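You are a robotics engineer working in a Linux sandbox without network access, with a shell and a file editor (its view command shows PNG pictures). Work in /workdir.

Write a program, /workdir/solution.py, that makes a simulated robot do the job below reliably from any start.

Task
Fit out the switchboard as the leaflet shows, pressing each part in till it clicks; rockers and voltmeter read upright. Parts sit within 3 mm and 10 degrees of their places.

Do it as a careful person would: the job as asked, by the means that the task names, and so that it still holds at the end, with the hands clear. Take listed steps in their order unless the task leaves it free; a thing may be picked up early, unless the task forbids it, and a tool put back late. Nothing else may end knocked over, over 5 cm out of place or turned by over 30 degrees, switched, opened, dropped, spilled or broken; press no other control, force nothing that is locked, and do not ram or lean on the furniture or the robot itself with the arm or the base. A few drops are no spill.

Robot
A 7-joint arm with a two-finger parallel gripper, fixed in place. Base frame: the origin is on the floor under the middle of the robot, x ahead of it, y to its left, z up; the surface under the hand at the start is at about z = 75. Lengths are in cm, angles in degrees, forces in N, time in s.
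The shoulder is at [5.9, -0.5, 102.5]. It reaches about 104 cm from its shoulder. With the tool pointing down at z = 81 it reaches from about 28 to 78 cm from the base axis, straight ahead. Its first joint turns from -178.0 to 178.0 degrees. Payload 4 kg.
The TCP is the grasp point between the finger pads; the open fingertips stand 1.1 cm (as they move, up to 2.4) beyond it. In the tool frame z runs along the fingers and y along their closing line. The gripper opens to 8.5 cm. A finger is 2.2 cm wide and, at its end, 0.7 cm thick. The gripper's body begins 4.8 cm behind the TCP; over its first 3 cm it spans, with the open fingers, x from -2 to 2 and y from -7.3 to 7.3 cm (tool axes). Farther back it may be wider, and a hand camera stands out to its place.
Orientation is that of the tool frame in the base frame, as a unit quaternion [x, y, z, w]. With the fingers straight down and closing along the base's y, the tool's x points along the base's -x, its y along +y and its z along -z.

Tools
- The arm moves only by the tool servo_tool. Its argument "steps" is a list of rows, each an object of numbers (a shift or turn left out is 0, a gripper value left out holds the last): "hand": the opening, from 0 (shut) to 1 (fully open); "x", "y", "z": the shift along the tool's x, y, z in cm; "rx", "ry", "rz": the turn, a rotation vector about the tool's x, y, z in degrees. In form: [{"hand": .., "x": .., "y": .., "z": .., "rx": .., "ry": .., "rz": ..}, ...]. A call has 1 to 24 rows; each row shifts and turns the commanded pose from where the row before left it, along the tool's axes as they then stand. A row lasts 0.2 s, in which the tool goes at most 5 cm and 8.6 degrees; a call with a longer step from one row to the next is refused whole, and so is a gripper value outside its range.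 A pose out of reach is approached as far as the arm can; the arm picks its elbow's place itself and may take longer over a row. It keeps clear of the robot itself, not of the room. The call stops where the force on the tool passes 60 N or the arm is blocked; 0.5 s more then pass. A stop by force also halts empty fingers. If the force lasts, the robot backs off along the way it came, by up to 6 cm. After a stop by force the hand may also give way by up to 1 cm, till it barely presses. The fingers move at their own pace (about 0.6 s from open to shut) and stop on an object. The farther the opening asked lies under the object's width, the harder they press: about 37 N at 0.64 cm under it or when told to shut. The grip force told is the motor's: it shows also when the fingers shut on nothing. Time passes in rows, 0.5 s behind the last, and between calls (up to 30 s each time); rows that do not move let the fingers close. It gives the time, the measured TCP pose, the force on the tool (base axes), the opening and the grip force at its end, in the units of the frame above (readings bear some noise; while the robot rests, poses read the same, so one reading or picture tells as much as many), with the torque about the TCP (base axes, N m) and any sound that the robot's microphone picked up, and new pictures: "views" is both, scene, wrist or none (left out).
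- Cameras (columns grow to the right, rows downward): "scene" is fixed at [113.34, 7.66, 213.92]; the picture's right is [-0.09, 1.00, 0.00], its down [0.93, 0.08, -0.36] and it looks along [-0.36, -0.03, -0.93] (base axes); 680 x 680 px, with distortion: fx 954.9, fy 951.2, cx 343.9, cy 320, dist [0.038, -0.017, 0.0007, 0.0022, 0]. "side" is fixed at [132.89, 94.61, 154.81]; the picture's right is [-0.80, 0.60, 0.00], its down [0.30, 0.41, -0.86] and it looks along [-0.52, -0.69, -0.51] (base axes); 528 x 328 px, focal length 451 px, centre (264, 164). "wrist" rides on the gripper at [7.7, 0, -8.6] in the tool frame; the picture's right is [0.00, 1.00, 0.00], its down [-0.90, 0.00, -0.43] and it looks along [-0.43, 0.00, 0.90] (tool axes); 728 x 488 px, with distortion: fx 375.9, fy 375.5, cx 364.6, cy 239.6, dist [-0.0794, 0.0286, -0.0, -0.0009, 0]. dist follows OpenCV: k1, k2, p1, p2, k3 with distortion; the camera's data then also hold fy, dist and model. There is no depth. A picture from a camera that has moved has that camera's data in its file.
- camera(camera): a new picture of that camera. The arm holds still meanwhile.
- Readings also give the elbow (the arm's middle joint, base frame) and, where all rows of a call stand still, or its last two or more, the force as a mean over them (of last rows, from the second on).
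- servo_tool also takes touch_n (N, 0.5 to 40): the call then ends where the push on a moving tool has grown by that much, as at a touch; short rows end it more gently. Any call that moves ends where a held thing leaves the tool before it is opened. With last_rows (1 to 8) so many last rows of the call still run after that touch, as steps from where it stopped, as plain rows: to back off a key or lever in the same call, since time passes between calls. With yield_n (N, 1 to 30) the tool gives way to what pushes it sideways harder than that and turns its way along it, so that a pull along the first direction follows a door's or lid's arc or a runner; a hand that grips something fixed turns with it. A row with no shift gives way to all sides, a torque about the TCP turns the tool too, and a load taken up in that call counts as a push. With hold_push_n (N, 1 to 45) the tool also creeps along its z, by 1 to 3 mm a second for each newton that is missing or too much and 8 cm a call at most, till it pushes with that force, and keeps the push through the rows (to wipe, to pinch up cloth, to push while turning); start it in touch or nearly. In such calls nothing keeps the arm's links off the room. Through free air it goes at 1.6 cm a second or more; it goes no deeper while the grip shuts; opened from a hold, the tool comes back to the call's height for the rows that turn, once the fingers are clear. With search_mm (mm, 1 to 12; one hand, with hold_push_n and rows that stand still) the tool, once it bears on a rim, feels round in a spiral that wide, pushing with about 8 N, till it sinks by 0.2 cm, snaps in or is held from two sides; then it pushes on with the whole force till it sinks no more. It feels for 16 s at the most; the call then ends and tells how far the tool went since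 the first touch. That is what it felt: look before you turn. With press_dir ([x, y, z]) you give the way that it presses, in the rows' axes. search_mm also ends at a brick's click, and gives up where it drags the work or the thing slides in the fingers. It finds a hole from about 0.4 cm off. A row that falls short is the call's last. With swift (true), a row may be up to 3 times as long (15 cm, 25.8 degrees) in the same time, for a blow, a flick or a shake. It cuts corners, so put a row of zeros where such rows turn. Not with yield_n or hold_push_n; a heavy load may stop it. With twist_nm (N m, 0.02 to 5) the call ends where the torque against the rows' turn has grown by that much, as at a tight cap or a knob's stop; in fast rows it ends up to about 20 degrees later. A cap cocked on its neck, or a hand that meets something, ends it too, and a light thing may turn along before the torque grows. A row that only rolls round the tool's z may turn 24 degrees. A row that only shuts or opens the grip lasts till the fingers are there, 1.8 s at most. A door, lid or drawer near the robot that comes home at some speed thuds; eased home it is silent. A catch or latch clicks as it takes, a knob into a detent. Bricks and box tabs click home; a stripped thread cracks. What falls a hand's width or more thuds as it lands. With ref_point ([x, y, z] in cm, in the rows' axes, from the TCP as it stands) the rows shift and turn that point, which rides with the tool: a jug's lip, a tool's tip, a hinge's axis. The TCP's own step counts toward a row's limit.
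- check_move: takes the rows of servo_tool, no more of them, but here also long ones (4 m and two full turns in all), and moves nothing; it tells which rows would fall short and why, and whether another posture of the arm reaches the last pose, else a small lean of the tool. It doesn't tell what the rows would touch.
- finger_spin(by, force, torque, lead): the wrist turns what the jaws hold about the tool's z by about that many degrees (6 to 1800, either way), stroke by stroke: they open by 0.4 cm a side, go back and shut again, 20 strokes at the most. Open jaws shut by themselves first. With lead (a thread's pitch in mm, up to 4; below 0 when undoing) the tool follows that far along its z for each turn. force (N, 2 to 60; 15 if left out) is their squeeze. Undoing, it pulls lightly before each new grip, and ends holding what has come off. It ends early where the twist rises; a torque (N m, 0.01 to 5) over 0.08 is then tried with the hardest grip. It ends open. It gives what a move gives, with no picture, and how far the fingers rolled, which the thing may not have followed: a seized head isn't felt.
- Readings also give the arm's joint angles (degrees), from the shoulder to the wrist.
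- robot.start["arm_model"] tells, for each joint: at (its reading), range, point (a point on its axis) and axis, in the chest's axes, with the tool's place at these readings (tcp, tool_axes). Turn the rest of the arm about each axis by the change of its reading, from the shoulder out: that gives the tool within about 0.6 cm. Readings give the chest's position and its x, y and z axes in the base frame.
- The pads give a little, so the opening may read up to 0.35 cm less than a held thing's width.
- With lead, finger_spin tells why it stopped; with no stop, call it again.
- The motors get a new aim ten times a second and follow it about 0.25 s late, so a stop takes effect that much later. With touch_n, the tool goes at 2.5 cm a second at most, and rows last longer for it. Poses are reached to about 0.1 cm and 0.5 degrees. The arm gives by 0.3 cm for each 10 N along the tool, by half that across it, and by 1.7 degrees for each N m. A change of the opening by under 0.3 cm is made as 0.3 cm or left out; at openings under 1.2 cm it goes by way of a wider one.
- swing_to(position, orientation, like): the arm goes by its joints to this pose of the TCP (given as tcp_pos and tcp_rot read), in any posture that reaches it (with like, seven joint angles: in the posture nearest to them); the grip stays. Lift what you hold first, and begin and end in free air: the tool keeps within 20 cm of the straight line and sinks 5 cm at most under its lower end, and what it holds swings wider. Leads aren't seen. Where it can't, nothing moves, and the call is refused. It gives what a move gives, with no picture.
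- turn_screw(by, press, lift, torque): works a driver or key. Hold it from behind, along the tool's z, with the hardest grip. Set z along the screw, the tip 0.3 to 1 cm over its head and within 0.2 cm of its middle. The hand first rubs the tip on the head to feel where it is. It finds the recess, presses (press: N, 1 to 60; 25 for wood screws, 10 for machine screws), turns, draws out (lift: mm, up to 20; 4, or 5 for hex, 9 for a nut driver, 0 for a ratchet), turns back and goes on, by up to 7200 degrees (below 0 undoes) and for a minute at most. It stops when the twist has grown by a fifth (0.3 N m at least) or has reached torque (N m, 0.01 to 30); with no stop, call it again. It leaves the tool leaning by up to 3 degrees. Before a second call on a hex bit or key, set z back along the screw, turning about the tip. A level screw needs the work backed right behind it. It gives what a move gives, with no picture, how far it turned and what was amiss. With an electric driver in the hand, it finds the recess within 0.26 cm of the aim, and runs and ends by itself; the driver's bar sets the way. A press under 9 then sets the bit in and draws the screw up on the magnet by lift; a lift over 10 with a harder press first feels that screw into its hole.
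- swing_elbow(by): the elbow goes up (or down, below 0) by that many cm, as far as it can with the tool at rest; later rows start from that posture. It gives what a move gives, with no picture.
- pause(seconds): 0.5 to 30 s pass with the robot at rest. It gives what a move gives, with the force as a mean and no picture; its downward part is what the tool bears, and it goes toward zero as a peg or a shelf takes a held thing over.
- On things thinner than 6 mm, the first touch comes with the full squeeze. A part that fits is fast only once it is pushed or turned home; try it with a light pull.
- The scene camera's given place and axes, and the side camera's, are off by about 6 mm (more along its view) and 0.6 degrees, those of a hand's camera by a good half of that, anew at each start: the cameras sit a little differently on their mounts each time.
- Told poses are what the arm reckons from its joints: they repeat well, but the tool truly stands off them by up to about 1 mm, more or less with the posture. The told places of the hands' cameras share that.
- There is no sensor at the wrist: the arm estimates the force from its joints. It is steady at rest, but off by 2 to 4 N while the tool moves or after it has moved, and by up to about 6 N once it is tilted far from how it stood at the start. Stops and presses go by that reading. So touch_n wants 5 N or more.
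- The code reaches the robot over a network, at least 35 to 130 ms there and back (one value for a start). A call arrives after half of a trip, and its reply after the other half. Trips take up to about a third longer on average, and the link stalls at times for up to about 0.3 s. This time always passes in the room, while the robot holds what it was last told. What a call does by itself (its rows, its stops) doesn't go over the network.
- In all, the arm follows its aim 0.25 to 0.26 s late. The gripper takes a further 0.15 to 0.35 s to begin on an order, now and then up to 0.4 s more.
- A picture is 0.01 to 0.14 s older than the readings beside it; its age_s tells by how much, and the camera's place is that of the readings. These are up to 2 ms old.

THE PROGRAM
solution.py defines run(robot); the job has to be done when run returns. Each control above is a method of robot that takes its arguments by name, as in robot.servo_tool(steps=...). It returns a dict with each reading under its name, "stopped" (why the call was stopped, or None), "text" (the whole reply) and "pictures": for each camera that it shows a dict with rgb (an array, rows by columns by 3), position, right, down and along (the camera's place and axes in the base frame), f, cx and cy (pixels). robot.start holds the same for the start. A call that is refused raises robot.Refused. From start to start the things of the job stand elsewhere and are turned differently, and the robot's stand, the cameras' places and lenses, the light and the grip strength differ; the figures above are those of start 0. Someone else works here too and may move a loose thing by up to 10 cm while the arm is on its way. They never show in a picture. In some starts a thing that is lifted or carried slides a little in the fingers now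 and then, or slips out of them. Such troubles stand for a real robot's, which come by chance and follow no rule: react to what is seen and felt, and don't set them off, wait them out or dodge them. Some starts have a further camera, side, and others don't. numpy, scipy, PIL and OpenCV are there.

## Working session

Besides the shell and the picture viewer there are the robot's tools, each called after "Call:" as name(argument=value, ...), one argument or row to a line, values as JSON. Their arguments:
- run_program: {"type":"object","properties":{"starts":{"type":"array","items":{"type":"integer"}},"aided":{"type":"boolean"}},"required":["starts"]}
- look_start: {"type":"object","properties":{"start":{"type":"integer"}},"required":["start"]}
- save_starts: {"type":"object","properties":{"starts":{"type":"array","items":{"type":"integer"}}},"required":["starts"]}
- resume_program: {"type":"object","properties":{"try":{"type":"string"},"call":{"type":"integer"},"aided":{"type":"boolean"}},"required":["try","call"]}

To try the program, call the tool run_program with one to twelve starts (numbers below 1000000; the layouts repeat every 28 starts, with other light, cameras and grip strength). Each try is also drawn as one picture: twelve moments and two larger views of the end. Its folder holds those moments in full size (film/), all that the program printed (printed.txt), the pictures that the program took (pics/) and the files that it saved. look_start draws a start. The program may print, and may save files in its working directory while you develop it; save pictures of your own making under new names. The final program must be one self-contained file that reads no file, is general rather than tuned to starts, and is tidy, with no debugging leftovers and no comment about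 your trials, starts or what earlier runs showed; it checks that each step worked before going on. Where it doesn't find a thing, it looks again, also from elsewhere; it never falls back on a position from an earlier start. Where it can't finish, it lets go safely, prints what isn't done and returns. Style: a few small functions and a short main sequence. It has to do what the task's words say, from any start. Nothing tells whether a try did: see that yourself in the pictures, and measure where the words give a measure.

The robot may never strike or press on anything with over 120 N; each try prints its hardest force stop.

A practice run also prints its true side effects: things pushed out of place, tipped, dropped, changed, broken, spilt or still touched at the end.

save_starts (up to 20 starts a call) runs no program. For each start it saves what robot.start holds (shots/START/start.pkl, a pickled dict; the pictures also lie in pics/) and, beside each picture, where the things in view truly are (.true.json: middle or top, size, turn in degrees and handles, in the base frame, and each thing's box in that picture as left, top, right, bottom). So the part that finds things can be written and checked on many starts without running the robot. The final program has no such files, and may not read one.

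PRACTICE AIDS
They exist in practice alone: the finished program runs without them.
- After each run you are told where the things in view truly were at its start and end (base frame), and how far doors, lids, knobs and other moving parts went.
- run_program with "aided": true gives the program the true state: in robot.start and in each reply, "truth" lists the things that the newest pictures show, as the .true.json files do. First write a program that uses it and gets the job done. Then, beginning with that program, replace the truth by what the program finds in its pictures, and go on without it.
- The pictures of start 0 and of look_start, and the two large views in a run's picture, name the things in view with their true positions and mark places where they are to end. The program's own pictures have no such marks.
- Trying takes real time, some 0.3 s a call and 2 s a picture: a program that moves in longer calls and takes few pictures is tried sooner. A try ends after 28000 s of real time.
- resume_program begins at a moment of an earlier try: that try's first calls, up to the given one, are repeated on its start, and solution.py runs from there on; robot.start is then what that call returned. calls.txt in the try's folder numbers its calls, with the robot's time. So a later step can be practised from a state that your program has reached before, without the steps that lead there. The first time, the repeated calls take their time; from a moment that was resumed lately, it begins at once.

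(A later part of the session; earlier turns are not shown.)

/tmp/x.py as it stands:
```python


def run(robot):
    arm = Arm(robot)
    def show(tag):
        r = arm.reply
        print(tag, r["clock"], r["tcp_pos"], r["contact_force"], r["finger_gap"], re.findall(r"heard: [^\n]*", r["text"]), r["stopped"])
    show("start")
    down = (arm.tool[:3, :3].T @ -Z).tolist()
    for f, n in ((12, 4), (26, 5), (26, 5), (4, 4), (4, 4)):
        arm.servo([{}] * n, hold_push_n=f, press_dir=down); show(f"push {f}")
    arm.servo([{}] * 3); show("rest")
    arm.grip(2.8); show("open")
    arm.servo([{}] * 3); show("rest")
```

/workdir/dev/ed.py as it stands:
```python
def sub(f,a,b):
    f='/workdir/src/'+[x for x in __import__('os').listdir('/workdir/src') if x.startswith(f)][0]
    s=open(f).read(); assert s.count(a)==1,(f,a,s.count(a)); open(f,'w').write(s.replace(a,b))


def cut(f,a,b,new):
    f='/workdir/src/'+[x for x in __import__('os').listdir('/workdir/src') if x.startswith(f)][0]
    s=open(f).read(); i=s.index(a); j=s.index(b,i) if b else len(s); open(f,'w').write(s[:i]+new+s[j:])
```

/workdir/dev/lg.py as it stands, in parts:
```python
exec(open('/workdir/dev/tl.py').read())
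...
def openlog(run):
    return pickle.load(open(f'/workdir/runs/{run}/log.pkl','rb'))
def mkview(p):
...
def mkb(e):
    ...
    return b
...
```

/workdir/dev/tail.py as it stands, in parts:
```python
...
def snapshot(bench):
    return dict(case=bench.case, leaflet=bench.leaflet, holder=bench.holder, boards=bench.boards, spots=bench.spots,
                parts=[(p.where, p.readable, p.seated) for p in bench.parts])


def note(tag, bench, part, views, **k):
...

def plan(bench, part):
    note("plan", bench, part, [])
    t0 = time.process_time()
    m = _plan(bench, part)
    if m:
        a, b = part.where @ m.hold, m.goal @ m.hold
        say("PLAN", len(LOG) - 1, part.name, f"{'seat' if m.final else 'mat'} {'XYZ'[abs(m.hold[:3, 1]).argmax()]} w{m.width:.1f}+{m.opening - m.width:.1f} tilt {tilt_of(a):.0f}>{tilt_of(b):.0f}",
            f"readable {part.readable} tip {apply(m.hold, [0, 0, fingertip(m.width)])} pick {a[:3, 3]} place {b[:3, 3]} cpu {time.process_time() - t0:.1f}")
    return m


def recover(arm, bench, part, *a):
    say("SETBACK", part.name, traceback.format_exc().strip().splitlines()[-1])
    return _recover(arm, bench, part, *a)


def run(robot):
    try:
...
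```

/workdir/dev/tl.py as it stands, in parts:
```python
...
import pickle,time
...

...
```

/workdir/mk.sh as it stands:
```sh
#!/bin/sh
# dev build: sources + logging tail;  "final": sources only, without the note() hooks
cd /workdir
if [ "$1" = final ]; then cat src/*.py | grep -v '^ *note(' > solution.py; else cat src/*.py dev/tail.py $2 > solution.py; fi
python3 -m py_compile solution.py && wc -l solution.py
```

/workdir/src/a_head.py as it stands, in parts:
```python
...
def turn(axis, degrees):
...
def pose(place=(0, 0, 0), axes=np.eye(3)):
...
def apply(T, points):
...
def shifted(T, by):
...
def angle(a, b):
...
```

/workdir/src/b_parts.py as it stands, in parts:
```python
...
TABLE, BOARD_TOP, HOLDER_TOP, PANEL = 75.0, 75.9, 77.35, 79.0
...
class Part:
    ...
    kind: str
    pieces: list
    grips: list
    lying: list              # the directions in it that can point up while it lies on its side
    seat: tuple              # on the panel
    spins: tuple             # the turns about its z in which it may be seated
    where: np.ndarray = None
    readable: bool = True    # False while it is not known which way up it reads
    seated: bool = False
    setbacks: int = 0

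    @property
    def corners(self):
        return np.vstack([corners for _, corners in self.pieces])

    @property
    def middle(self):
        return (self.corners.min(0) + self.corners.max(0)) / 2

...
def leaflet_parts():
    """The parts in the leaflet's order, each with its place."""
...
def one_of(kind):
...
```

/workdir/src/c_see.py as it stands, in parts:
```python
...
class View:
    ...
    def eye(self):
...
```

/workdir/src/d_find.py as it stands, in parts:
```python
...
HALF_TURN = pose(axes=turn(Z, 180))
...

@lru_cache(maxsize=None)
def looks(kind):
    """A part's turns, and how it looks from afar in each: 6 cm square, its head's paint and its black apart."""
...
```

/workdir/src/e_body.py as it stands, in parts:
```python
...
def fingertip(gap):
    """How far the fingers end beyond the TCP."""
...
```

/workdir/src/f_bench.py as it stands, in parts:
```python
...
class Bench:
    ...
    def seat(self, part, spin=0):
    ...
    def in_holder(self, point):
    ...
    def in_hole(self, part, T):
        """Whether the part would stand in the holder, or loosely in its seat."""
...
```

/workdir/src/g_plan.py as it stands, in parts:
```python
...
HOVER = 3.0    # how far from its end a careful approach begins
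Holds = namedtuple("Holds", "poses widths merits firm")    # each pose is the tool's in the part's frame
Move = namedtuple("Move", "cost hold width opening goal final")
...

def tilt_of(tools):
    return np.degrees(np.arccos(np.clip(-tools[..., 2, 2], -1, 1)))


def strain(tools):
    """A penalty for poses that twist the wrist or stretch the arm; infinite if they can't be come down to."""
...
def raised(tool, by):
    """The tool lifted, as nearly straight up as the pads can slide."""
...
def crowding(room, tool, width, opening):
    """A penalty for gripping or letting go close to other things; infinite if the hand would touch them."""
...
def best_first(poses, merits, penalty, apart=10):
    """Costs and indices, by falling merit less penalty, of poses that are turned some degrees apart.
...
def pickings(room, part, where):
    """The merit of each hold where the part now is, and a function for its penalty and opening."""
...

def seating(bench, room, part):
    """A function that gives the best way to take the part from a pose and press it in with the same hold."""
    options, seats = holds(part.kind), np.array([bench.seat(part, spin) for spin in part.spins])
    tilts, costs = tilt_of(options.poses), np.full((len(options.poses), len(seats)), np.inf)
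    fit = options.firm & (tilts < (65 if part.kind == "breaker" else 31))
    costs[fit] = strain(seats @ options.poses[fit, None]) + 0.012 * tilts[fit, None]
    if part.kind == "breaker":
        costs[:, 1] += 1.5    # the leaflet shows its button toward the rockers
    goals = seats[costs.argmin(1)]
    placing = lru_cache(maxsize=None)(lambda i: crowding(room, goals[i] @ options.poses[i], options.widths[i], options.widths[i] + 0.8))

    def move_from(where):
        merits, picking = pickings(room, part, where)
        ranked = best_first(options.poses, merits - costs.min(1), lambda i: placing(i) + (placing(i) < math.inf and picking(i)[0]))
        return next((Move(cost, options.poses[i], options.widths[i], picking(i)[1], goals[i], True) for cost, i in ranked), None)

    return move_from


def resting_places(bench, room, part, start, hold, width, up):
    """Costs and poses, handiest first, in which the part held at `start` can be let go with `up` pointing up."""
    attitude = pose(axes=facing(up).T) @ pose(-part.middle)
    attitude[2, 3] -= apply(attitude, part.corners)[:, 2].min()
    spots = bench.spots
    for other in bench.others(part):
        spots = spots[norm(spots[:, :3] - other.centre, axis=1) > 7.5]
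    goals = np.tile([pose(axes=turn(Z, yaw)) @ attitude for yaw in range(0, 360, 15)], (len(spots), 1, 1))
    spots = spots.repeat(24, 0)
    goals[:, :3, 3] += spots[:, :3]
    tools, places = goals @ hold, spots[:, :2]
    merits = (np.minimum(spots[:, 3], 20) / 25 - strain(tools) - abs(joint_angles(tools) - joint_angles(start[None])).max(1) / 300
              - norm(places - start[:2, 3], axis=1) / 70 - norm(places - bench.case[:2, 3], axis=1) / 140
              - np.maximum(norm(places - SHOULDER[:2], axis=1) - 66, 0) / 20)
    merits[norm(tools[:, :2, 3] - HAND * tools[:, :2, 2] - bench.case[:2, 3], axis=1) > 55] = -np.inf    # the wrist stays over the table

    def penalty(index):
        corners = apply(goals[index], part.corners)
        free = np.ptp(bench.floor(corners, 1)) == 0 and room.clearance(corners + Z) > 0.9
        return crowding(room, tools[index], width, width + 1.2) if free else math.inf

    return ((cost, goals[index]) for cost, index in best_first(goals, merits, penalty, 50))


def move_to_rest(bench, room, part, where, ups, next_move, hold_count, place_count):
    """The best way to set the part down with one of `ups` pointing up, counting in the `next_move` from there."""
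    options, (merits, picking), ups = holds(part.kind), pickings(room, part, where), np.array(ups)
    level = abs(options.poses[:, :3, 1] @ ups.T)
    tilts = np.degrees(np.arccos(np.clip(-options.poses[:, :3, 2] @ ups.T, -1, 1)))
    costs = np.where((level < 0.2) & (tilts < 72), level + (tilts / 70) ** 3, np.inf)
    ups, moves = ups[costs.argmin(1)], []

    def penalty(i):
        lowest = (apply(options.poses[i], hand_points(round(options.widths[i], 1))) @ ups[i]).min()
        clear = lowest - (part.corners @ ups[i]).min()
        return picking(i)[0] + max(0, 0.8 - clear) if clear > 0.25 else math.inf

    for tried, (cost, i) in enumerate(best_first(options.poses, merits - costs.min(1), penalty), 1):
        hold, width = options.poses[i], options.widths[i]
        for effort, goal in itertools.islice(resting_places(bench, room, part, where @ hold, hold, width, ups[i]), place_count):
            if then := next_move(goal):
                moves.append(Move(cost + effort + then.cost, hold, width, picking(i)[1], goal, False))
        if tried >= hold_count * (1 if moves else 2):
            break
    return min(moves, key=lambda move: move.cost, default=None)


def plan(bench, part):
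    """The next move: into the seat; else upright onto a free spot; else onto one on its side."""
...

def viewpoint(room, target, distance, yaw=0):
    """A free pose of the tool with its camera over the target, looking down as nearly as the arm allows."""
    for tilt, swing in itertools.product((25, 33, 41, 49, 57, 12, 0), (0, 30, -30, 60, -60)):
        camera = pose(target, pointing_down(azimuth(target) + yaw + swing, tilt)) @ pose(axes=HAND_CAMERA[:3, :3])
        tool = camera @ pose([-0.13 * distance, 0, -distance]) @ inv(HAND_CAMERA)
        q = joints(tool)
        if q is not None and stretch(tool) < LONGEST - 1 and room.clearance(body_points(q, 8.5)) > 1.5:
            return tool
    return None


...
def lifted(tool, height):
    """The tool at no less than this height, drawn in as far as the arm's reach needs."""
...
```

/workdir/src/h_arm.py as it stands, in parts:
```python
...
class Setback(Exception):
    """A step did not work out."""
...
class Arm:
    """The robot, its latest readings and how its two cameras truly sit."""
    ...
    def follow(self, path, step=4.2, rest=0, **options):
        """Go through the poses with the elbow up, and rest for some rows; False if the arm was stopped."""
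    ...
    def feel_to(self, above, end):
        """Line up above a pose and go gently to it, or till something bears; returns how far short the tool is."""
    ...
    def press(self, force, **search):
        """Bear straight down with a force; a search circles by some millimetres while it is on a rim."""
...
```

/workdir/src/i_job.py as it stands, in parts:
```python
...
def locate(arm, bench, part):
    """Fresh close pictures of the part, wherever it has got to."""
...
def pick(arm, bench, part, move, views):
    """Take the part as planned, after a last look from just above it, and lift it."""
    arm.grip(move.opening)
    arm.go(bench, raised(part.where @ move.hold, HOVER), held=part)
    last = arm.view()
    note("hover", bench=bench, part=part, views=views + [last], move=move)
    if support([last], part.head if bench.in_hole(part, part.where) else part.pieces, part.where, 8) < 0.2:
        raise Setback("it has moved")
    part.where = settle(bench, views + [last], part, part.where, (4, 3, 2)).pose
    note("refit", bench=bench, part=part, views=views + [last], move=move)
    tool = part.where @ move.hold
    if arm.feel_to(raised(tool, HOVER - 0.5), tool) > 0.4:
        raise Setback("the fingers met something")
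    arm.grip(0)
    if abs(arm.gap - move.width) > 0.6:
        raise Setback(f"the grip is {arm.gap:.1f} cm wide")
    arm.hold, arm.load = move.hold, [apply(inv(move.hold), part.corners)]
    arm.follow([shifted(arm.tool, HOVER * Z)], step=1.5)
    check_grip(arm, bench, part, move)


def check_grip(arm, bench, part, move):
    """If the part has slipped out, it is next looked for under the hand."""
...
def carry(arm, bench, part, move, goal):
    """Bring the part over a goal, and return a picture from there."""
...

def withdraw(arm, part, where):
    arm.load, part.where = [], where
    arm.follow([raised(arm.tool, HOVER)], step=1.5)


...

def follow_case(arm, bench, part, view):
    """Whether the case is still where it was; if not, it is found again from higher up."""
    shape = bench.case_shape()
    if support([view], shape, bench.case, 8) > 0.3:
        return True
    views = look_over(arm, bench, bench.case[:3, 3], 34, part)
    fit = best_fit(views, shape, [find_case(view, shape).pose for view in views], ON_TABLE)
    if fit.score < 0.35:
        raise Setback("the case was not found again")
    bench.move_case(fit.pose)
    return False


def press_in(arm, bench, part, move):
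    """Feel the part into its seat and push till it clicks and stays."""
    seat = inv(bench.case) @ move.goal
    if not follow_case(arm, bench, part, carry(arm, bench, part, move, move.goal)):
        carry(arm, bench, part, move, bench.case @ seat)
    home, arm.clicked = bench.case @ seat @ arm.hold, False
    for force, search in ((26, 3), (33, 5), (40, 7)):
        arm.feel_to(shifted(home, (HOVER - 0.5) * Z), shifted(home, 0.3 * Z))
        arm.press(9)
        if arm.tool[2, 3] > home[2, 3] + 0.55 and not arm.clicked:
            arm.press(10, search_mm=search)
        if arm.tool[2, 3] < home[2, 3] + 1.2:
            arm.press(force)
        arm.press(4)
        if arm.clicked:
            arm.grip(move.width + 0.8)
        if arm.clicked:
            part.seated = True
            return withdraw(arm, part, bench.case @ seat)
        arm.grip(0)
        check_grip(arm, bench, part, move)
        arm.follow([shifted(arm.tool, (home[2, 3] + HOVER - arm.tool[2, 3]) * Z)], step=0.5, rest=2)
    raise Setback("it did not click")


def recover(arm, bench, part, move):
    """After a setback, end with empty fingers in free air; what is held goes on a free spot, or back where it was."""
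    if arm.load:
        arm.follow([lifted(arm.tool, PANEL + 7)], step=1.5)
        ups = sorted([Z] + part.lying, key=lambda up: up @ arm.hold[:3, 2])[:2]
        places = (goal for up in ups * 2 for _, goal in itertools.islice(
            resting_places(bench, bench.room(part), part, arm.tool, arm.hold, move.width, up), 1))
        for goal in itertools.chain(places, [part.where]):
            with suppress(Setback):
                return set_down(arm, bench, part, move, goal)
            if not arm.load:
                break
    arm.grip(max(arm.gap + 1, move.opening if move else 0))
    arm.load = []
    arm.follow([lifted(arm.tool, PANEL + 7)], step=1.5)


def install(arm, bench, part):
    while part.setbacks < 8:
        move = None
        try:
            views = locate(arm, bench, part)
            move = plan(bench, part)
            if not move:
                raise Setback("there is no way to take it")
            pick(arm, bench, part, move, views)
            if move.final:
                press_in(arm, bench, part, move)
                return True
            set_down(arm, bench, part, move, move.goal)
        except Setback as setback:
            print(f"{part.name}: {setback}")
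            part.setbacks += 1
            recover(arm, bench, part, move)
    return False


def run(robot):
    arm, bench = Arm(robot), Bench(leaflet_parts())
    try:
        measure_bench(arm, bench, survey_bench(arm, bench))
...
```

```bash
cd /workdir; grep -H search_mm runs/01[45]_*/trace.txt | sed -e "s/servo_tool n=5 //" -e 's/el=.*j7=[-0-9]*//' -e 's/runs.//' -e 's/.trace.txt//' | cut -c1-200; grep -h "hold_push_n': [234][0-9]" runs/01[45]_*/trace.txt | grep -v snap | cut -c1-150; grep -c "hold_push_n': 26" runs/01[45]_*/trace.txt | cut -d: -f2 | xargs; grep -B4 "slipped out" runs/01[45]_*/trace.txt | grep -E "left the tool|SETBACK" | sed -e 's/el=.*j7=[-0-9]*//' | cut -c1-200
```

```text
014_start14: 304.8    #168 {'hold_push_n': 10, 'search_mm': 3} p=[74.73  5.39 82.33] F=[-1.  -1.   2.4] gap=2.27  the tool went since the first touch: [-0.12, -0.21, -1.55] stopped in row 5: it sank a
014_start14: 498.3    #290 {'hold_push_n': 10, 'search_mm': 3} p=[62.3   1.18 82.18] F=[ 0.7 -0.7  1.5] gap=2.3  the tool went since the first touch: [-0.15, -0.09, -1.58] stopped in row 5: it sank an
014_start14: 670.2    #394 {'hold_push_n': 10, 'search_mm': 3} p=[68.39 10.33 82.49] F=[ 0.1 -1.9  1.4] gap=0.67  the tool went since the first touch: [-0.1, -0.24, -0.69] stopped in row 5: it sank an
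014_start14: 734.9    #436 {'hold_push_n': 10, 'search_mm': 3} p=[60.06  7.64 82.52] F=[ 0.2 -0.9  0.7] gap=0.67  the tool went since the first touch: [-0.08, -0.06, -0.68] stopped in row 5: it sank a
014_start5: 262.5    #143 {'hold_push_n': 10, 'search_mm': 3} p=[ 42.23 -46.67  82.34] F=[0.4 0.8 0.6] gap=2.29  the tool went since the first touch: [-0.17, 0.1, -1.45] stopped in row 5: it sank and 
014_start5: 336.5    #187 {'hold_push_n': 10, 'search_mm': 3} p=[ 45.81 -49.27  82.02] F=[-1.5  0.9  0.5] gap=2.31  the tool went since the first touch: [-0.14, 0.11, -1.49] stopped in row 5: it sank 
014_start5: 423.1    #230 {'hold_push_n': 10, 'search_mm': 3} p=[ 49.61 -51.61  82.03] F=[-4.  -2.2  6.3] gap=2.29  the tool went since the first touch: [-0.08, 0.04, -0.01] 
014_start5: 618.1    #347 {'hold_push_n': 10, 'search_mm': 3} p=[ 56.99 -56.21  82.02] F=[-0.7 -0.4  1.4] gap=3.99  the tool went since the first touch: [-0.11, 0.21, -1.52] stopped in row 5: it sank 
014_start5: 682.6    #387 {'hold_push_n': 10, 'search_mm': 3} p=[ 42.29 -54.69  82.5 ] F=[-0.4  0.1  0.4] gap=0.67  the tool went since the first touch: [-0.19, 0.3, -0.68] stopped in row 5: it sank a
014_start5: 718.9    #409 {'hold_push_n': 10, 'search_mm': 3} p=[ 45.68 -56.84  82.41] F=[-0.4 -1.4  0.7] gap=1.99  the tool went since the first touch: [-0.22, 0.33, -0.7] stopped in row 5: it sank a
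014_start5: 782.0    #449 {'hold_push_n': 10, 'search_mm': 3} p=[ 52.78 -61.6   82.44] F=[ 0.6 -0.5 -0.6] gap=1.99  the tool went since the first touch: [-0.31, 0.12, -0.86] heard: snap stopped in row
014_start6: 741.7    #439 {'hold_push_n': 10, 'search_mm': 3} p=[68.28 12.37 82.51] F=[0.6 1.  2.3] gap=0.68  the tool went since the first touch: [-0.17, -0.16, -0.68] stopped in row 5: it sank and b
015_start10: 289.1    #170 {'hold_push_n': 10, 'search_mm': 3} p=[ 57.88 -16.52  82.07] F=[-0.1  0.1 -0.3] gap=2.28  the tool went since the first touch: [-0.03, 0.13, 0.02] stopped in row 5: it sank 
015_start12: 516.7    #325 {'hold_push_n': 10, 'search_mm': 3} p=[59.67  7.05 82.33] F=[ 1.  -2.4  0.3] gap=2.0  the tool went since the first touch: [0.05, 0.04, -0.64] stopped in row 5: it sank and 
015_start12: 554.7    #349 {'hold_push_n': 10, 'search_mm': 3} p=[58.74  2.72 82.53] F=[-1.2 -2.5  0.4] gap=2.0  the tool went since the first touch: [0.06, -0.02, -0.68] stopped in row 5: it sank and
015_start12: 601.5    #376 {'hold_push_n': 10, 'search_mm': 3} p=[58.04 -1.69 82.42] F=[ 0.  -0.6  2.3] gap=0.69  the tool went since the first touch: [0.18, -0.15, -0.7] stopped in row 5: it sank and
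015_start12: 641.8    #400 {'hold_push_n': 10, 'search_mm': 3} p=[57.25 -5.85 82.48] F=[-0.1 -4.   0. ] gap=0.69  the tool went since the first touch: [0.18, 0.08, -0.68] stopped in row 5: it sank and
015_start12: 679.1    #424 {'hold_push_n': 10, 'search_mm': 3} p=[ 56.26 -10.14  82.73] F=[ 0.2 -1.8  1.6] gap=2.0  the tool went since the first touch: [0.06, 0.02, -0.66] stopped in row 5: it sank a
015_start17: 290.6    #176 {'hold_push_n': 10, 'search_mm': 3} p=[ 48.24 -51.55  81.81] F=[2.2 0.7 2.3] gap=3.99  the tool went since the first touch: [0.0, 0.16, -1.46] stopped in row 5: it sank and 
015_start17: 590.8    #376 {'hold_push_n': 10, 'search_mm': 3} p=[ 59.07 -50.06  82.35] F=[ 1.  -1.8  1.9] gap=0.67  the tool went since the first touch: [0.12, 0.1, -0.81] heard: snap stopped in row 
015_start19:  99.0    #43 {'hold_push_n': 10, 'search_mm': 3} p=[75.48 14.78 82.69] F=[-1.1  0.5  1.1] gap=3.69  the tool went since the first touch: [0.6, 0.39, -0.65] stopped in row 5: it sank and b
015_start19: 119.2    #51 {'hold_push_n': 10, 'search_mm': 5} p=[75.28 14.75 82.49] F=[-0.3 -0.7  1.6] gap=3.63  the tool went since the first touch: [0.31, 0.23, -0.71] stopped in row 5: it sank and 
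015_start19: 146.5    #59 {'hold_push_n': 10, 'search_mm': 7} p=[75.25 14.66 82.95] F=[-1.1  2.3  7.9] gap=3.63  the tool went since the first touch: [0.34, 0.2, -0.21] 
015_start19: 444.3    #243 {'hold_push_n': 10, 'search_mm': 3} p=[68.48 13.73 81.88] F=[-0.1  1.2  2.3] gap=3.99  the tool went since the first touch: [-0.01, 0.11, -1.58] stopped in row 5: it sank an
015_start19: 699.7    #412 {'hold_push_n': 10, 'search_mm': 3} p=[61.94  9.13 82.4 ] F=[0.  1.1 1.8] gap=0.69  the tool went since the first touch: [0.15, 0.1, -0.68] stopped in row 5: it sank and bea
015_start19: 738.2    #436 {'hold_push_n': 10, 'search_mm': 3} p=[62.03  4.92 82.51] F=[-0.4 -0.1  1.1] gap=2.01  the tool went since the first touch: [0.13, 0.12, -0.65] stopped in row 5: it sank and
015_start19: 778.3    #460 {'hold_push_n': 10, 'search_mm': 3} p=[62.06  0.59 82.45] F=[0.3 0.2 2.2] gap=2.01  the tool went since the first touch: [-0.03, 0.33, -0.71] stopped in row 5: it sank and b
015_start24: 383.4    #221 {'hold_push_n': 10, 'search_mm': 3} p=[52.98 -2.52 82.08] F=[-0.7 -1.   3. ] gap=2.28  the tool went since the first touch: [-0.17, 0.01, 0.03] stopped in row 5: it sank and
015_start27: 530.8    #331 {'hold_push_n': 10, 'search_mm': 3} p=[ 66.35 -12.5   82.44] F=[-0.1  0.1  5.5] gap=0.68  the tool went since the first touch: [-0.28, 0.0, -0.69] stopped in row 5: it sank 
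015_start27: 588.4    #371 {'hold_push_n': 10, 'search_mm': 3} p=[66.28 -3.69 82.41] F=[0.  0.  3.1] gap=0.68  the tool went since the first touch: [-0.07, -0.02, -0.57] stopped in row 5: it sank and 
015_start9: 470.2    #277 {'hold_push_n': 10, 'search_mm': 3} p=[59.91 13.41 82.07] F=[-1.4  0.   3.5] gap=2.27  the tool went since the first touch: [-0.3, -0.14, -1.55] stopped in row 5: it sank and
 165.1    #86 servo_tool n=5 {'hold_push_n': 26} p=[63.87 -5.02 82.93] F=[-11.6   1.1  25.7] gap=3.26 el=131 j3=2 j7=-4 
 783.6    #450 servo_tool n=5 {'hold_push_n': 26} p=[ 52.89 -61.67  82.3 ] F=[-7.2  9.9 21.8] gap=1.99 el=119 j3=2 j7=26 
 621.0    #400 servo_tool n=5 {'hold_push_n': 26} p=[68.84 -6.59 82.11] F=[-14.5   1.1  25. ] gap=3.8 el=125 j3=32 j7=-69 
 592.5    #377 servo_tool n=5 {'hold_push_n': 26} p=[ 59.07 -50.07  82.34] F=[-7.1  6.3 25.6] gap=0.67 el=120 j3=21 j7=6 
 100.5    #44 servo_tool n=5 {'hold_push_n': 26} p=[75.48 14.79 82.67] F=[-12.   -2.   25.2] gap=3.69 el=117 j3=-18 j7=17 
 120.8    #52 servo_tool n=5 {'hold_push_n': 33} p=[75.25 14.79 82.4 ] F=[-13.1  -3.3  29.7] gap=3.63 el=118 j3=-17 j7=16 
 675.8    #417 servo_tool n=5 {'hold_push_n': 26} p=[67.4   4.73 82.44] F=[-5.6 -3.1 23.3] gap=3.82 el=127 j3=-9 j7=81 
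14 14 14 14 14 14 14 14 13 15 14 14 10 14 14
runs/014_start14/trace.txt- 394.7    #226 servo_tool n=2  p=[ 63.47 -18.46  83.59] F=[ 2.3 -2.1 -2.4] gap=0.0  stopped in row 2: the held thing left the tool; the commanded pose is now the measured on
runs/014_start14/trace.txt: 395.4 SETBACK blue rocker <run_path>.Setback: it slipped out
runs/014_start6/trace.txt- 147.7    #69 servo_tool n=11  p=[ 67.63 -21.85  83.96] F=[-0.2 -0.9 -0.1] gap=0.0  stopped in row 1: the held thing left the tool; the commanded pose is now the measured one
runs/014_start6/trace.txt: 148.5 SETBACK voltmeter <run_path>.Setback: it slipped out
runs/014_start6/trace.txt- 431.6    #249 servo_tool n=8  p=[ 59.06 -20.22  82.5 ] F=[ 0.7 -2.2 -0.7] gap=0.97  stopped in row 7: the held thing left the tool; the commanded pose is now the measured on
runs/014_start6/trace.txt: 432.4 SETBACK blue rocker <run_path>.Setback: it slipped out
runs/015_start15/trace.txt- 425.7    #260 servo_tool n=12  p=[ 48.75 -41.96  82.41] F=[ 0.9 -1.5 -1.1] gap=0.0  stopped in row 1: the held thing left the tool; the commanded pose is now the measured o
runs/015_start15/trace.txt: 426.5 SETBACK yellow rocker <run_path>.Setback: it slipped out
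runs/015_start24/trace.txt- 640.9    #396 servo_tool n=14  p=[62.04 17.6  86.06] F=[-0.5 -2.2 -0.2] gap=0.0  stopped in row 6: the held thing left the tool; the commanded pose is now the measured one
runs/015_start24/trace.txt: 641.6 SETBACK red breaker <run_path>.Setback: it slipped out
```

```bash
cd /workdir; python3 - <<'E'
exec(open('dev/ed.py').read())
sub('b_',"""    seated: bool = False
    setbacks: int = 0
""","""    slot: np.ndarray = None  # its place in the holder
    seated: bool = False
    setbacks: int = 0
""")
cut('g_','@lru_cache(maxsize=None)\ndef holds','def tilt_of','''def corner_holds(width):
    """Holds with a corner of each pad on a lying breaker, which leave its foot free to go into a slot."""
    for lean, part_turn, tool_turn in itertools.product((30, 37, 45), *[(np.eye(4), HALF_TURN)] * 2):
        corner = pose([-0.18, 0, 2.2 * math.cos(math.radians(lean)) - 0.1], turn(Y, -90 - lean))
        yield part_turn @ corner @ pose([-1.1, 0, -fingertip(width)]) @ tool_turn, width, 0.3, False


@lru_cache(maxsize=None)
def holds(kind):
    """All the ways in which the fingers can sit on a part."""
    rows = list(corner_holds(2.0)) if kind == "breaker" else []
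    for grip in one_of(kind).grips:
        middle = grip.zone.mean(0)
        for y, tilt in itertools.product((grip.axis, -grip.axis), np.arange(0, 360, 7.5)):
            z = turn(y, tilt) @ (X if y[2] else -Z)
            R = np.column_stack([np.cross(y, z), y, z])
            across, _, along = ((grip.zone - middle) @ R).T
            for bite, aside in itertools.product((-0.15, 0.05, 0.3, 0.55, 0.8, 1.1), (0, -0.5, 0.5)):
                share = np.mean((abs(across - aside) < 1.1) & (along < bite))
                if share > 0.33:
                    hold = pose(middle + R @ [aside, 0, bite - fingertip(grip.width)], R)
                    rows.append((hold, grip.width, share - 0.3 * abs(aside) - 0.04 * norm(middle[:2]), grip.firm))
    return Holds(*map(np.array, zip(*rows)))


''')
cut('g_','def seating','def resting_places','''def cheapest(moves):
    return min(filter(None, moves), key=lambda move: move.cost, default=None)


def seats(bench, part):
    """Costs and poses in which the part can be pressed in. A cover that is far off has to be brought in aslant."""
    leans = (0, 5, -5, 10, -10) if part.kind == "cover" else (0,)
    for spin, lean in itertools.product(part.spins, leans):
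        backward = part.kind == "breaker" and spin == 180    # the leaflet shows its button toward the rockers
        yield 1.5 * backward + 0.3 * abs(lean), bench.seat(part, spin) @ pose(axes=turn(X, lean))


def seating(room, part, choices, final):
    """A function that gives the best way to take the part from a pose and put it in a hole: home if final, else loosely."""
    options, (extras, goals) = holds(part.kind), map(np.array, zip(*choices))
    tilts, costs = tilt_of(options.poses), np.full((len(options.poses), len(goals)), np.inf)
    fit = options.firm & (tilts < 31) if final else tilts < 65
    costs[fit] = extras + strain(goals @ options.poses[fit, None]) + 0.012 * tilts[fit, None]
    goals, short = goals[costs.argmin(1)], pose(0.3 * Z * (not final))
    placing = lru_cache(maxsize=None)(
        lambda i: crowding(room, short @ goals[i] @ options.poses[i], options.widths[i], options.widths[i] + 0.8))

    def move_from(where):
        merits, picking = pickings(room, part, where)
        ranked = best_first(options.poses, merits - costs.min(1), lambda i: placing(i) + (placing(i) < math.inf and picking(i)[0]))
        return next((Move(cost, options.poses[i], options.widths[i], picking(i)[1], goals[i], final) for cost, i in ranked), None)

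    return move_from


''')
sub('g_',"    return min(moves, key=lambda move: move.cost, default=None)\n\n\ndef plan","    return cheapest(moves)\n\n\ndef plan")
cut('g_','def plan','def viewpoint','''def plan(bench, part):
    """The next move: into the seat; else upright onto a free spot, or a breaker into a slot; else onto its side."""
    room = bench.room(part)
    seat_it = seating(room, part, seats(bench, part), True)
    slots = [slot for slot in (part.slot, bench.seat(part)) if slot is not None and part.kind == "breaker"]
    slot_it = [seating(room, part, [(0, slot @ spin)], False) for slot in slots for spin in (np.eye(4), HALF_TURN)]

    def stand_it(where, hold_count=2):
        if slots:
            return cheapest(move_from(where) for move_from in slot_it)
        return move_to_rest(bench, room, part, where, [Z], seat_it, hold_count, 1)

    return ((part.readable and seat_it(part.where)) or stand_it(part.where, 4)
            or (part.lying and move_to_rest(bench, room, part, part.where, part.lying, stand_it, 2, 5)))


''')
sub('i_',"""    note("refit", bench=bench, part=part, views=views + [last], move=move)
""","""    note("refit", bench=bench, part=part, views=views + [last], move=move)
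    if part.kind == "breaker" and part.slot is None and part.where[2, 2] > 0.99 and bench.in_holder(part.centre):
        part.slot = part.where
""")
sub('i_',"""    arm.hold, arm.load = move.hold, [apply(inv(move.hold), part.corners)]
""","""    arm.hold, arm.load, arm.clicked = move.hold, [apply(inv(move.hold), part.corners)], False
""")
cut('i_','def withdraw','def follow_case','''def let_go(arm, part, opening, where):
    arm.grip(opening)
    arm.load, part.where, part.seated = [], where, arm.clicked
    arm.follow([raised(arm.tool, HOVER)], step=1.5)


def feel_into(arm, home, search):
    """Lower the held part into a hole, circling if it bears on the rim; returns how far short the tool is."""
    arm.feel_to(shifted(home, (HOVER - 0.5) * Z), shifted(home, 0.3 * Z))
    arm.press(9)
    if arm.tool[2, 3] > home[2, 3] + 0.55 and not arm.clicked:
        arm.press(10, search_mm=search)
    return arm.tool[2, 3] - home[2, 3]


def set_down(arm, bench, part, move, goal):
    carry(arm, bench, part, move, goal)
    tool = goal @ arm.hold
    if bench.in_hole(part, goal):
        down = feel_into(arm, tool, 4) < 0.7
        arm.press(3)
    else:
        down = arm.feel_to(shifted(tool, (HOVER - 0.5) * Z), shifted(tool, -0.1 * Z)) < 1.2
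    check_grip(arm, bench, part, move)
    if not down:
        bench.spots = bench.spots[norm(bench.spots[:, :3] - goal[:3, 3], axis=1) > 10]
        raise Setback("it could not be set down there")
    let_go(arm, part, move.width + (0.8 if bench.in_hole(part, goal) else 1.2), goal)


''')
cut('i_','    home, arm.clicked = bench.case','        arm.grip(0)\n        check_grip','''    home = bench.case @ seat @ arm.hold
    for force, search in ((26, 3), (33, 5)):
        if feel_into(arm, home, search) < 0.9:
            arm.press(force)
        arm.press(4)
        if arm.clicked:
            return let_go(arm, part, move.width + 0.8, bench.case @ seat)
''')
cut('i_','def recover','def run','''def recover(arm, bench, part, move):
    """After a setback, end with empty fingers in free air; what is held is put down safely, at worst where it was."""
    if arm.load:
        arm.follow([lifted(arm.tool, PANEL + 7)], step=1.5)
        ups = sorted([Z] + part.lying, key=lambda up: up @ arm.hold[:3, 2])[:2]
        places = (goal for up in ups * 2 for _, goal in itertools.islice(
            resting_places(bench, bench.room(part), part, arm.tool, arm.hold, move.width, up), 1))
        for goal in itertools.chain([part.where] if part.kind == "breaker" else [], places, [part.where]):
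            with suppress(Setback):
                return set_down(arm, bench, part, move, goal)
            if not arm.load:
                break
    arm.grip(max(arm.gap + 1, move.opening if move else 0))
    arm.load = []
    arm.follow([lifted(arm.tool, PANEL + 7)], step=1.5)


def install(arm, bench, part):
    """Find the part, take it and move it on, as often as it takes to get it seated."""
    for _ in range(12):
        move = None
        try:
            views = locate(arm, bench, part)
            move = plan(bench, part)
            if not move:
                raise Setback("there is no way to take it")
            pick(arm, bench, part, move, views)
            if move.final:
                press_in(arm, bench, part, move)
            else:
                set_down(arm, bench, part, move, move.goal)
        except Setback as setback:
            print(f"{part.name}: {setback}")
            part.setbacks += 1
            recover(arm, bench, part, move)
        if part.seated or part.setbacks > 6:
            break
    return part.seated


''')
E
cat > dev/t11.py <<'E'
exec(open('/workdir/dev/lg.py').read())
def describe(m,part):
    if not m: return 'NONE'
    a,b=part.where@m.hold,m.goal@m.hold
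    return f"{'seat' if m.final else 'rest'}[{'XYZ'[abs(m.hold[:3,1]).argmax()]} w{m.width:.1f}+{m.opening-m.width:.1f} tilt {tilt_of(a):.0f}>{tilt_of(b):.0f} goal {m.goal[:3,3]} lean {angle(m.goal[:3,2],Z):.0f} cost {m.cost:.1f}]"
if __name__=='__main__':
    L,P=openlog('015_start17'); e=[e for e in L if e['tag']=='plan'][-1]; b=mkb(e); part=b.parts[e['part']]
    print(describe(plan(b,part),part))
    L,P=openlog('015_start24'); e=[e for e in L if e['tag']=='plan'][-1]; b=mkb(e); part=b.parts[e['part']]
    part.slot=mkb([e for e in L if e['tag']=='refit'][-1]).parts[e['part']].where
    for h,*_ in list(corner_holds(2.0))[::4]: print(tilt_of(h),apply(h,[(x,0,fingertip(2.0)) for x in (-1.1,1.1)]))
    W=part.where
    for yaw in range(0,360,30):
        part.where=pose(W[:3,3],turn(Z,yaw)@W[:3,:3]); t0=time.process_time(); print(yaw,describe(plan(b,part),part),round(time.process_time()-t0,1))
E
sed -i 's/    for p,(w,r,s) in zip(b.parts,d\[.parts.\]): p.where,p.readable,p.seated=w,r,s/    for p,(w,r,s,*x) in zip(b.parts,d["parts"]): p.where,p.readable,p.seated,p.slot=w,r,s,(x or [None])[0]/' dev/lg.py; sed -i 's/p.readable, p.seated) for p/p.readable, p.seated, p.slot) for p/' dev/tail.py; python3 dev/t11.py
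```

```text
seat[Y w3.8+1.5 tilt 0>5 goal [ 52.95 -56.53  79.  ] lean 5 cost 0.9]
60.00000000000001 [[ 0.92  0.   -0.1 ]
 [-0.18  0.    1.81]]
52.99999999999999 [[ 1.14  0.   -0.1 ]
 [-0.18  0.    1.66]]
45.00000000000001 [[ 1.38  0.   -0.1 ]
 [-0.18  0.    1.46]]
0 rest[Y w2.0+1.5 tilt 45>45 goal [57.04 34.81 77.35] lean 0 cost 2.0] 0.9
30 rest[Y w2.0+1.5 tilt 45>45 goal [57.04 34.81 77.35] lean 0 cost 1.9] 0.6
60 rest[Y w2.0+1.5 tilt 30>60 goal [57.04 34.81 77.35] lean 0 cost 2.1] 0.1
90 rest[Y w2.0+1.5 tilt 0>0 goal [63.45 21.7  76.25] lean 90 cost 2.5] 2.2
120 rest[Y w2.0+1.5 tilt 0>0 goal [63.35 21.65 76.25] lean 90 cost 2.6] 1.3
150 rest[Y w2.0+1.5 tilt 0>0 goal [63.5  21.29 76.25] lean 90 cost 2.5] 2.3
180 rest[Y w2.0+1.5 tilt 0>0 goal [63.61 21.32 76.25] lean 90 cost 2.5] 2.1
210 rest[Y w2.0+1.5 tilt 30>60 goal [57.04 34.81 77.35] lean 0 cost 2.0] 0.2
240 rest[Y w2.0+1.5 tilt 37>53 goal [57.04 34.81 77.35] lean 0 cost 1.9] 0.7
270 rest[Y w2.0+1.5 tilt 37>53 goal [57.04 34.81 77.35] lean 0 cost 2.0] 0.7
300 rest[Y w2.0+1.5 tilt 0>0 goal [63.65 21.35 76.25] lean 90 cost 2.5] 1.3
330 rest[Y w2.0+1.5 tilt 0>0 goal [63.65 21.65 76.25] lean 90 cost 2.3] 2.3
```

```bash
cd /workdir; cat > dev/mkresume.py <<'E'
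"""usage: mkresume.py RUN LOGINDEX  -> writes /tmp/x.py that restores the bench of that log entry, prints the call to resume at"""
exec(open('/workdir/dev/lg.py').read())
run,k=sys.argv[1],int(sys.argv[2]); L,P=openlog(run); e=L[k]; b=mkb(e)
for f in L[:k]:
    if f['tag']=='refit':
        p=mkb(f).parts[f['part']]
        if p.kind=='breaker' and b.parts[f['part']].slot is None: b.parts[f['part']].slot=p.where
mounts={p['kind']:p['mount'] for p in P}
data=dict(case=b.case,leaflet=b.leaflet,holder=b.holder,boards=b.boards,spots=b.spots,parts=[(p.where,p.readable,p.seated,p.slot) for p in b.parts],mounts=mounts)
open('/tmp/x.py','w').write(f'''
DATA = pickle.loads({pickle.dumps(data)!r})
def _run(robot):
    arm, bench = Arm(robot), Bench(leaflet_parts(), DATA["case"], DATA["leaflet"], DATA["holder"], DATA["boards"], DATA["spots"])
    arm.mounts.update(DATA["mounts"])
    for p, (p.where, p.readable, p.seated, p.slot) in zip(bench.parts, DATA["parts"]): pass
    for part in [p for p in bench.parts if not p.seated][:{sys.argv[3] if len(sys.argv)>3 else 1}]:
        print(part.name, install(arm, bench, part))
    arm.follow([lifted(arm.tool, PANEL + 16)])
''')
v=[f for f in L[:k+1] if f['views']][-1]['views']; print('call',P[v[-1]]['call'],'t',P[v[-1]]['t'])
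E
python3 dev/mkresume.py 015_start17 93; ./mk.sh dev /tmp/x.py; sed -n '385,395p' runs/015_start17/calls.txt | cut -c1-100
```

```text
call 389 t 607.4
1654 solution.py
385 602.6 s camera
386 605.4 s servo_tool
387 605.5 s camera
388 607.4 s servo_tool
389 607.5 s camera
390 610.6 s servo_tool
391 611.4 s servo_tool
392 613.4 s servo_tool
393 613.5 s camera
394 615.4 s servo_tool
395 615.4 s camera
```

Call:
resume_program(
  try="015_start17",
  call=389,
  aided=true,
)

```text
start 17: the program ran to its end; ended at 658 s after 28 calls; force stops 0; side effects: none; picture: runs/016_start17/film.png
truly, at the start (base frame, cm): switchboard case middle [48.5, -52.0, 77.3], turned 45.0 degrees; round voltmeter middle [19.1, -66.9, 77.4], turned -177.0 degrees; black power outlet middle [28.5, -79.4, 77.4], turned 45.0 degrees; red outlet cap middle [33.4, -65.2, 76.8], turned -64.0 degrees; green rocker middle [31.1, -59.8, 77.1], turned -20.0 degrees; white rocker middle [21.1, -76.2, 77.5], turned 45.0 degrees; blue rocker middle [11.9, -68.4, 77.1], turned -109.0 degrees; red rocker middle [30.0, -51.4, 76.2], turned 151.0 degrees; yellow rocker middle [39.2, -67.9, 77.1], turned -159.0 degrees; orange breaker middle [68.2, -27.1, 77.5], turned 46.0 degrees; orange breaker middle [62.1, -33.4, 77.5], turned 46.0 degrees; red breaker middle [59.0, -36.6, 77.5], turned 46.0 degrees; red breaker middle [71.3, -24.0, 77.5], turned 46.0 degrees; blue breaker middle [65.2, -30.3, 77.5], turned 46.0 degrees; clear breaker cover middle [59.1, -24.3, 77.3], turned 46.0 degrees; switchboard leaflet middle [30.3, -28.9, 88.3], turned 44.0 degrees
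truly, at the end (base frame, cm): switchboard case middle [48.5, -52.0, 77.3], turned 45.0 degrees; round voltmeter middle [40.1, -50.7, 78.8], turned 47.0 degrees; black power outlet middle [47.2, -43.6, 78.8], turned 63.0 degrees; red outlet cap middle [47.2, -43.6, 80.4], turned -49.0 degrees; green rocker middle [42.0, -57.9, 78.9], turned 45.0 degrees; white rocker middle [45.1, -54.8, 78.9], turned 45.0 degrees; blue rocker middle [48.2, -51.7, 78.9], turned 44.0 degrees; red rocker middle [51.3, -48.6, 78.9], turned 45.0 degrees; yellow rocker middle [54.4, -45.5, 78.9], turned 45.0 degrees; orange breaker middle [49.9, -59.6, 79.2], turned 45.0 degrees; orange breaker middle [46.8, -62.7, 79.2], turned 45.0 degrees; red breaker middle [56.1, -53.4, 79.2], turned 45.0 degrees; red breaker middle [53.0, -56.5, 79.2], turned 45.0 degrees; blue breaker middle [59.2, -50.3, 79.2], turned 45.0 degrees; clear breaker cover middle [53.0, -56.5, 80.4], turned -135.0 degrees; breaker board middle [65.1, -30.3, 76.2], turned 46.0 degrees
cover True
t 658.2 pics 6
```

```bash
cd /workdir; tail -14 runs/016_start17/trace.txt | cut -c1-170; python3 dev/mkresume.py 015_start24 98; ./mk.sh dev /tmp/x.py
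```

```text
 630.0    #15 servo_tool n=12  p=[ 59.64 -39.87  84.75] F=[1.3 0.4 2. ] gap=3.8 el=122 j3=45 j7=16 
 631.6    #16 swing_elbow n=0 {'by': 30} p=[ 59.63 -39.92  84.76] F=[ 2.1 -0.5  2.2] gap=3.8 el=124 j3=22 j7=7 
 634.7    #17 servo_tool n=12  p=[ 53.54 -55.14  85.23] F=[ 2.5 -1.7  0.7] gap=3.8 el=117 j3=34 j7=-70 
 635.9    #18 servo_tool n=3  p=[ 52.78 -56.23  85.28] F=[ 2.3  0.3 -0.1] gap=3.8 el=117 j3=35 j7=-77 
 635.9 carried 4 sup 0.10 case 0.65 [-0.01  0.15  0.45] tilt 5/5 yaw -135/-135
 638.3    #20 servo_tool n=6 {'touch_n': 7} p=[ 52.76 -56.27  83.3 ] F=[1.4 0.4 3.5] gap=3.8 el=116 j3=34 j7=-76 stopped in row 6: the force on the tool changed by as muc
 639.6    #21 servo_tool n=2 {'touch_n': 7} p=[ 52.71 -56.31  83.3 ] F=[ 3.3 -1.   3.5] gap=3.8 el=116 j3=34 j7=-76 stopped in row 2: the force on the tool changed by as 
 641.2    #22 servo_tool n=5 {'hold_push_n': 9} p=[ 52.68 -56.3   83.17] F=[1.3 1.9 8.2] gap=3.8 el=116 j3=34 j7=-76 
 651.2    #23 servo_tool n=5 {'hold_push_n': 10, 'search_mm': 3} p=[ 53.04 -56.32  82.81] F=[ 2.8 -0.3  2.6] gap=3.89 el=115 j3=34 j7=-79 the tool went since the first to
 652.8    #24 servo_tool n=5 {'hold_push_n': 26} p=[ 53.02 -56.35  82.67] F=[-4.2  5.6 22.8] gap=3.89 el=114 j3=34 j7=-79 heard: snap 
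 654.4    #25 servo_tool n=5 {'hold_push_n': 4} p=[ 53.02 -56.35  82.67] F=[-1.   0.3  3.5] gap=3.89 el=114 j3=34 j7=-79 
 655.6    #26 servo_tool n=1  p=[ 53.09 -56.42  82.54] F=[ 1.3 -1.5  1. ] gap=4.64 el=114 j3=34 j7=-79 
 656.7    #27 servo_tool n=3  p=[ 52.83 -56.26  85.44] F=[1.4 1.2 1.6] gap=4.64 el=115 j3=34 j7=-80 
 658.2    #28 servo_tool n=3  p=[ 51.01 -53.91  95.14] F=[2.7 1.9 0.9] gap=4.64 el=122 j3=34 j7=-79 
call 408 t 652.1
1654 solution.py
```

View /workdir/runs/016_start17/film.png

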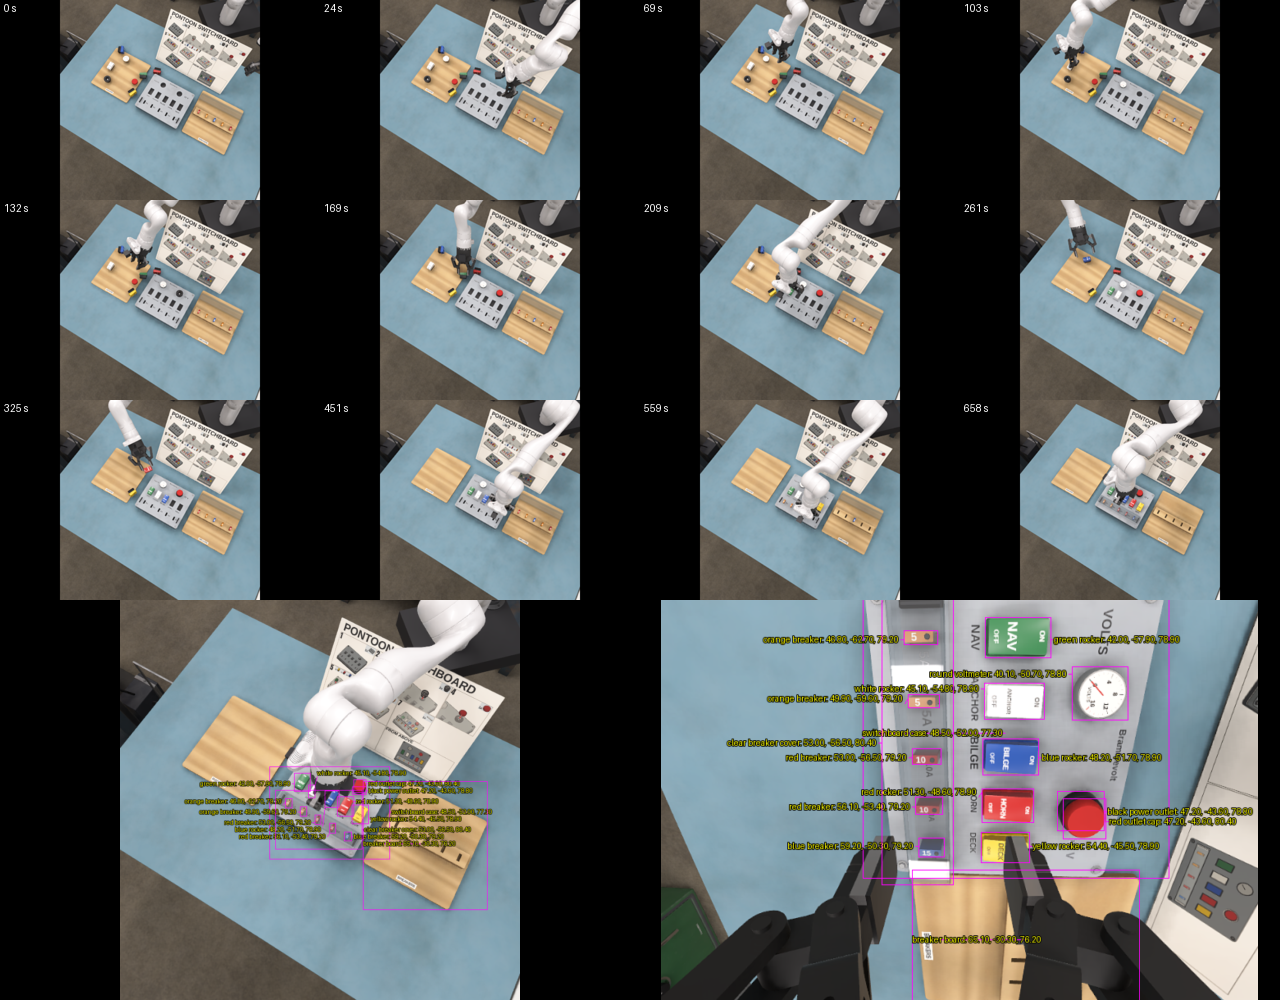

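```bash
cd /workdir; sed -i 's/feel_into(arm, home, search) < 0.9/feel_into(arm, home, search) < 1.2/' src/i_job.py; ./mk.sh dev /tmp/x.py
```

```text
1654 solution.py
```

Call:
resume_program(
  try="015_start24",
  call=408,
  aided=true,
)

```text
start 24: the program ran to its end; ended at 711 s after 40 calls; force stops 0; side effects: none; picture: runs/017_start24/film.png
truly, at the start (base frame, cm): switchboard case middle [57.5, -2.1, 77.3], turned 11.0 degrees; round voltmeter middle [58.1, -40.5, 77.4], turned 125.0 degrees; black power outlet middle [63.1, -15.9, 76.7], turned 175.0 degrees; red outlet cap middle [72.3, -24.1, 76.4], turned 163.0 degrees; green rocker middle [46.3, -21.6, 77.1], turned -41.0 degrees; white rocker middle [65.4, -24.7, 77.1], turned 93.0 degrees; blue rocker middle [48.2, -31.5, 77.1], turned 127.0 degrees; red rocker middle [55.2, -21.2, 77.1], turned 68.0 degrees; yellow rocker middle [45.9, -39.7, 77.1], turned -110.0 degrees; orange breaker middle [57.0, 30.4, 77.5], turned 90.0 degrees; orange breaker middle [56.9, 21.6, 77.5], turned 90.0 degrees; red breaker middle [56.9, 17.2, 77.5], turned 90.0 degrees; red breaker middle [57.0, 34.8, 77.5], turned 90.0 degrees; blue breaker middle [56.9, 26.0, 77.5], turned 90.0 degrees; clear breaker cover middle [47.4, 32.5, 77.3], turned 75.0 degrees; switchboard leaflet middle [31.5, -2.5, 88.3], turned 90.0 degrees
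truly, at the end (base frame, cm): switchboard case middle [57.5, -2.1, 77.3], turned 11.0 degrees; round voltmeter middle [51.3, 3.7, 78.8], turned 9.0 degrees; black power outlet middle [61.2, 5.6, 78.8], turned -157.0 degrees; red outlet cap middle [61.2, 5.6, 80.4], turned -61.0 degrees; green rocker middle [48.8, -3.3, 78.9], turned 11.0 degrees; white rocker middle [53.1, -2.5, 78.9], turned 11.0 degrees; blue rocker middle [57.5, -1.7, 78.9], turned 11.0 degrees; red rocker middle [61.8, -0.8, 78.9], turned 11.0 degrees; yellow rocker middle [66.1, 0.0, 78.9], turned 11.0 degrees; orange breaker middle [54.4, -9.2, 79.2], turned 11.0 degrees; orange breaker middle [50.1, -10.0, 79.2], turned 11.0 degrees; red breaker middle [56.9, 17.2, 77.5], turned 90.0 degrees; red breaker middle [58.7, -8.4, 79.2], turned -169.0 degrees; blue breaker middle [56.9, 26.0, 77.5], turned 90.0 degrees; clear breaker cover middle [47.4, 32.5, 77.3], turned 75.0 degrees; switchboard leaflet middle [31.5, -2.5, 88.3], turned 90.0 degrees
red breaker True
t 710.7 pics 8
```

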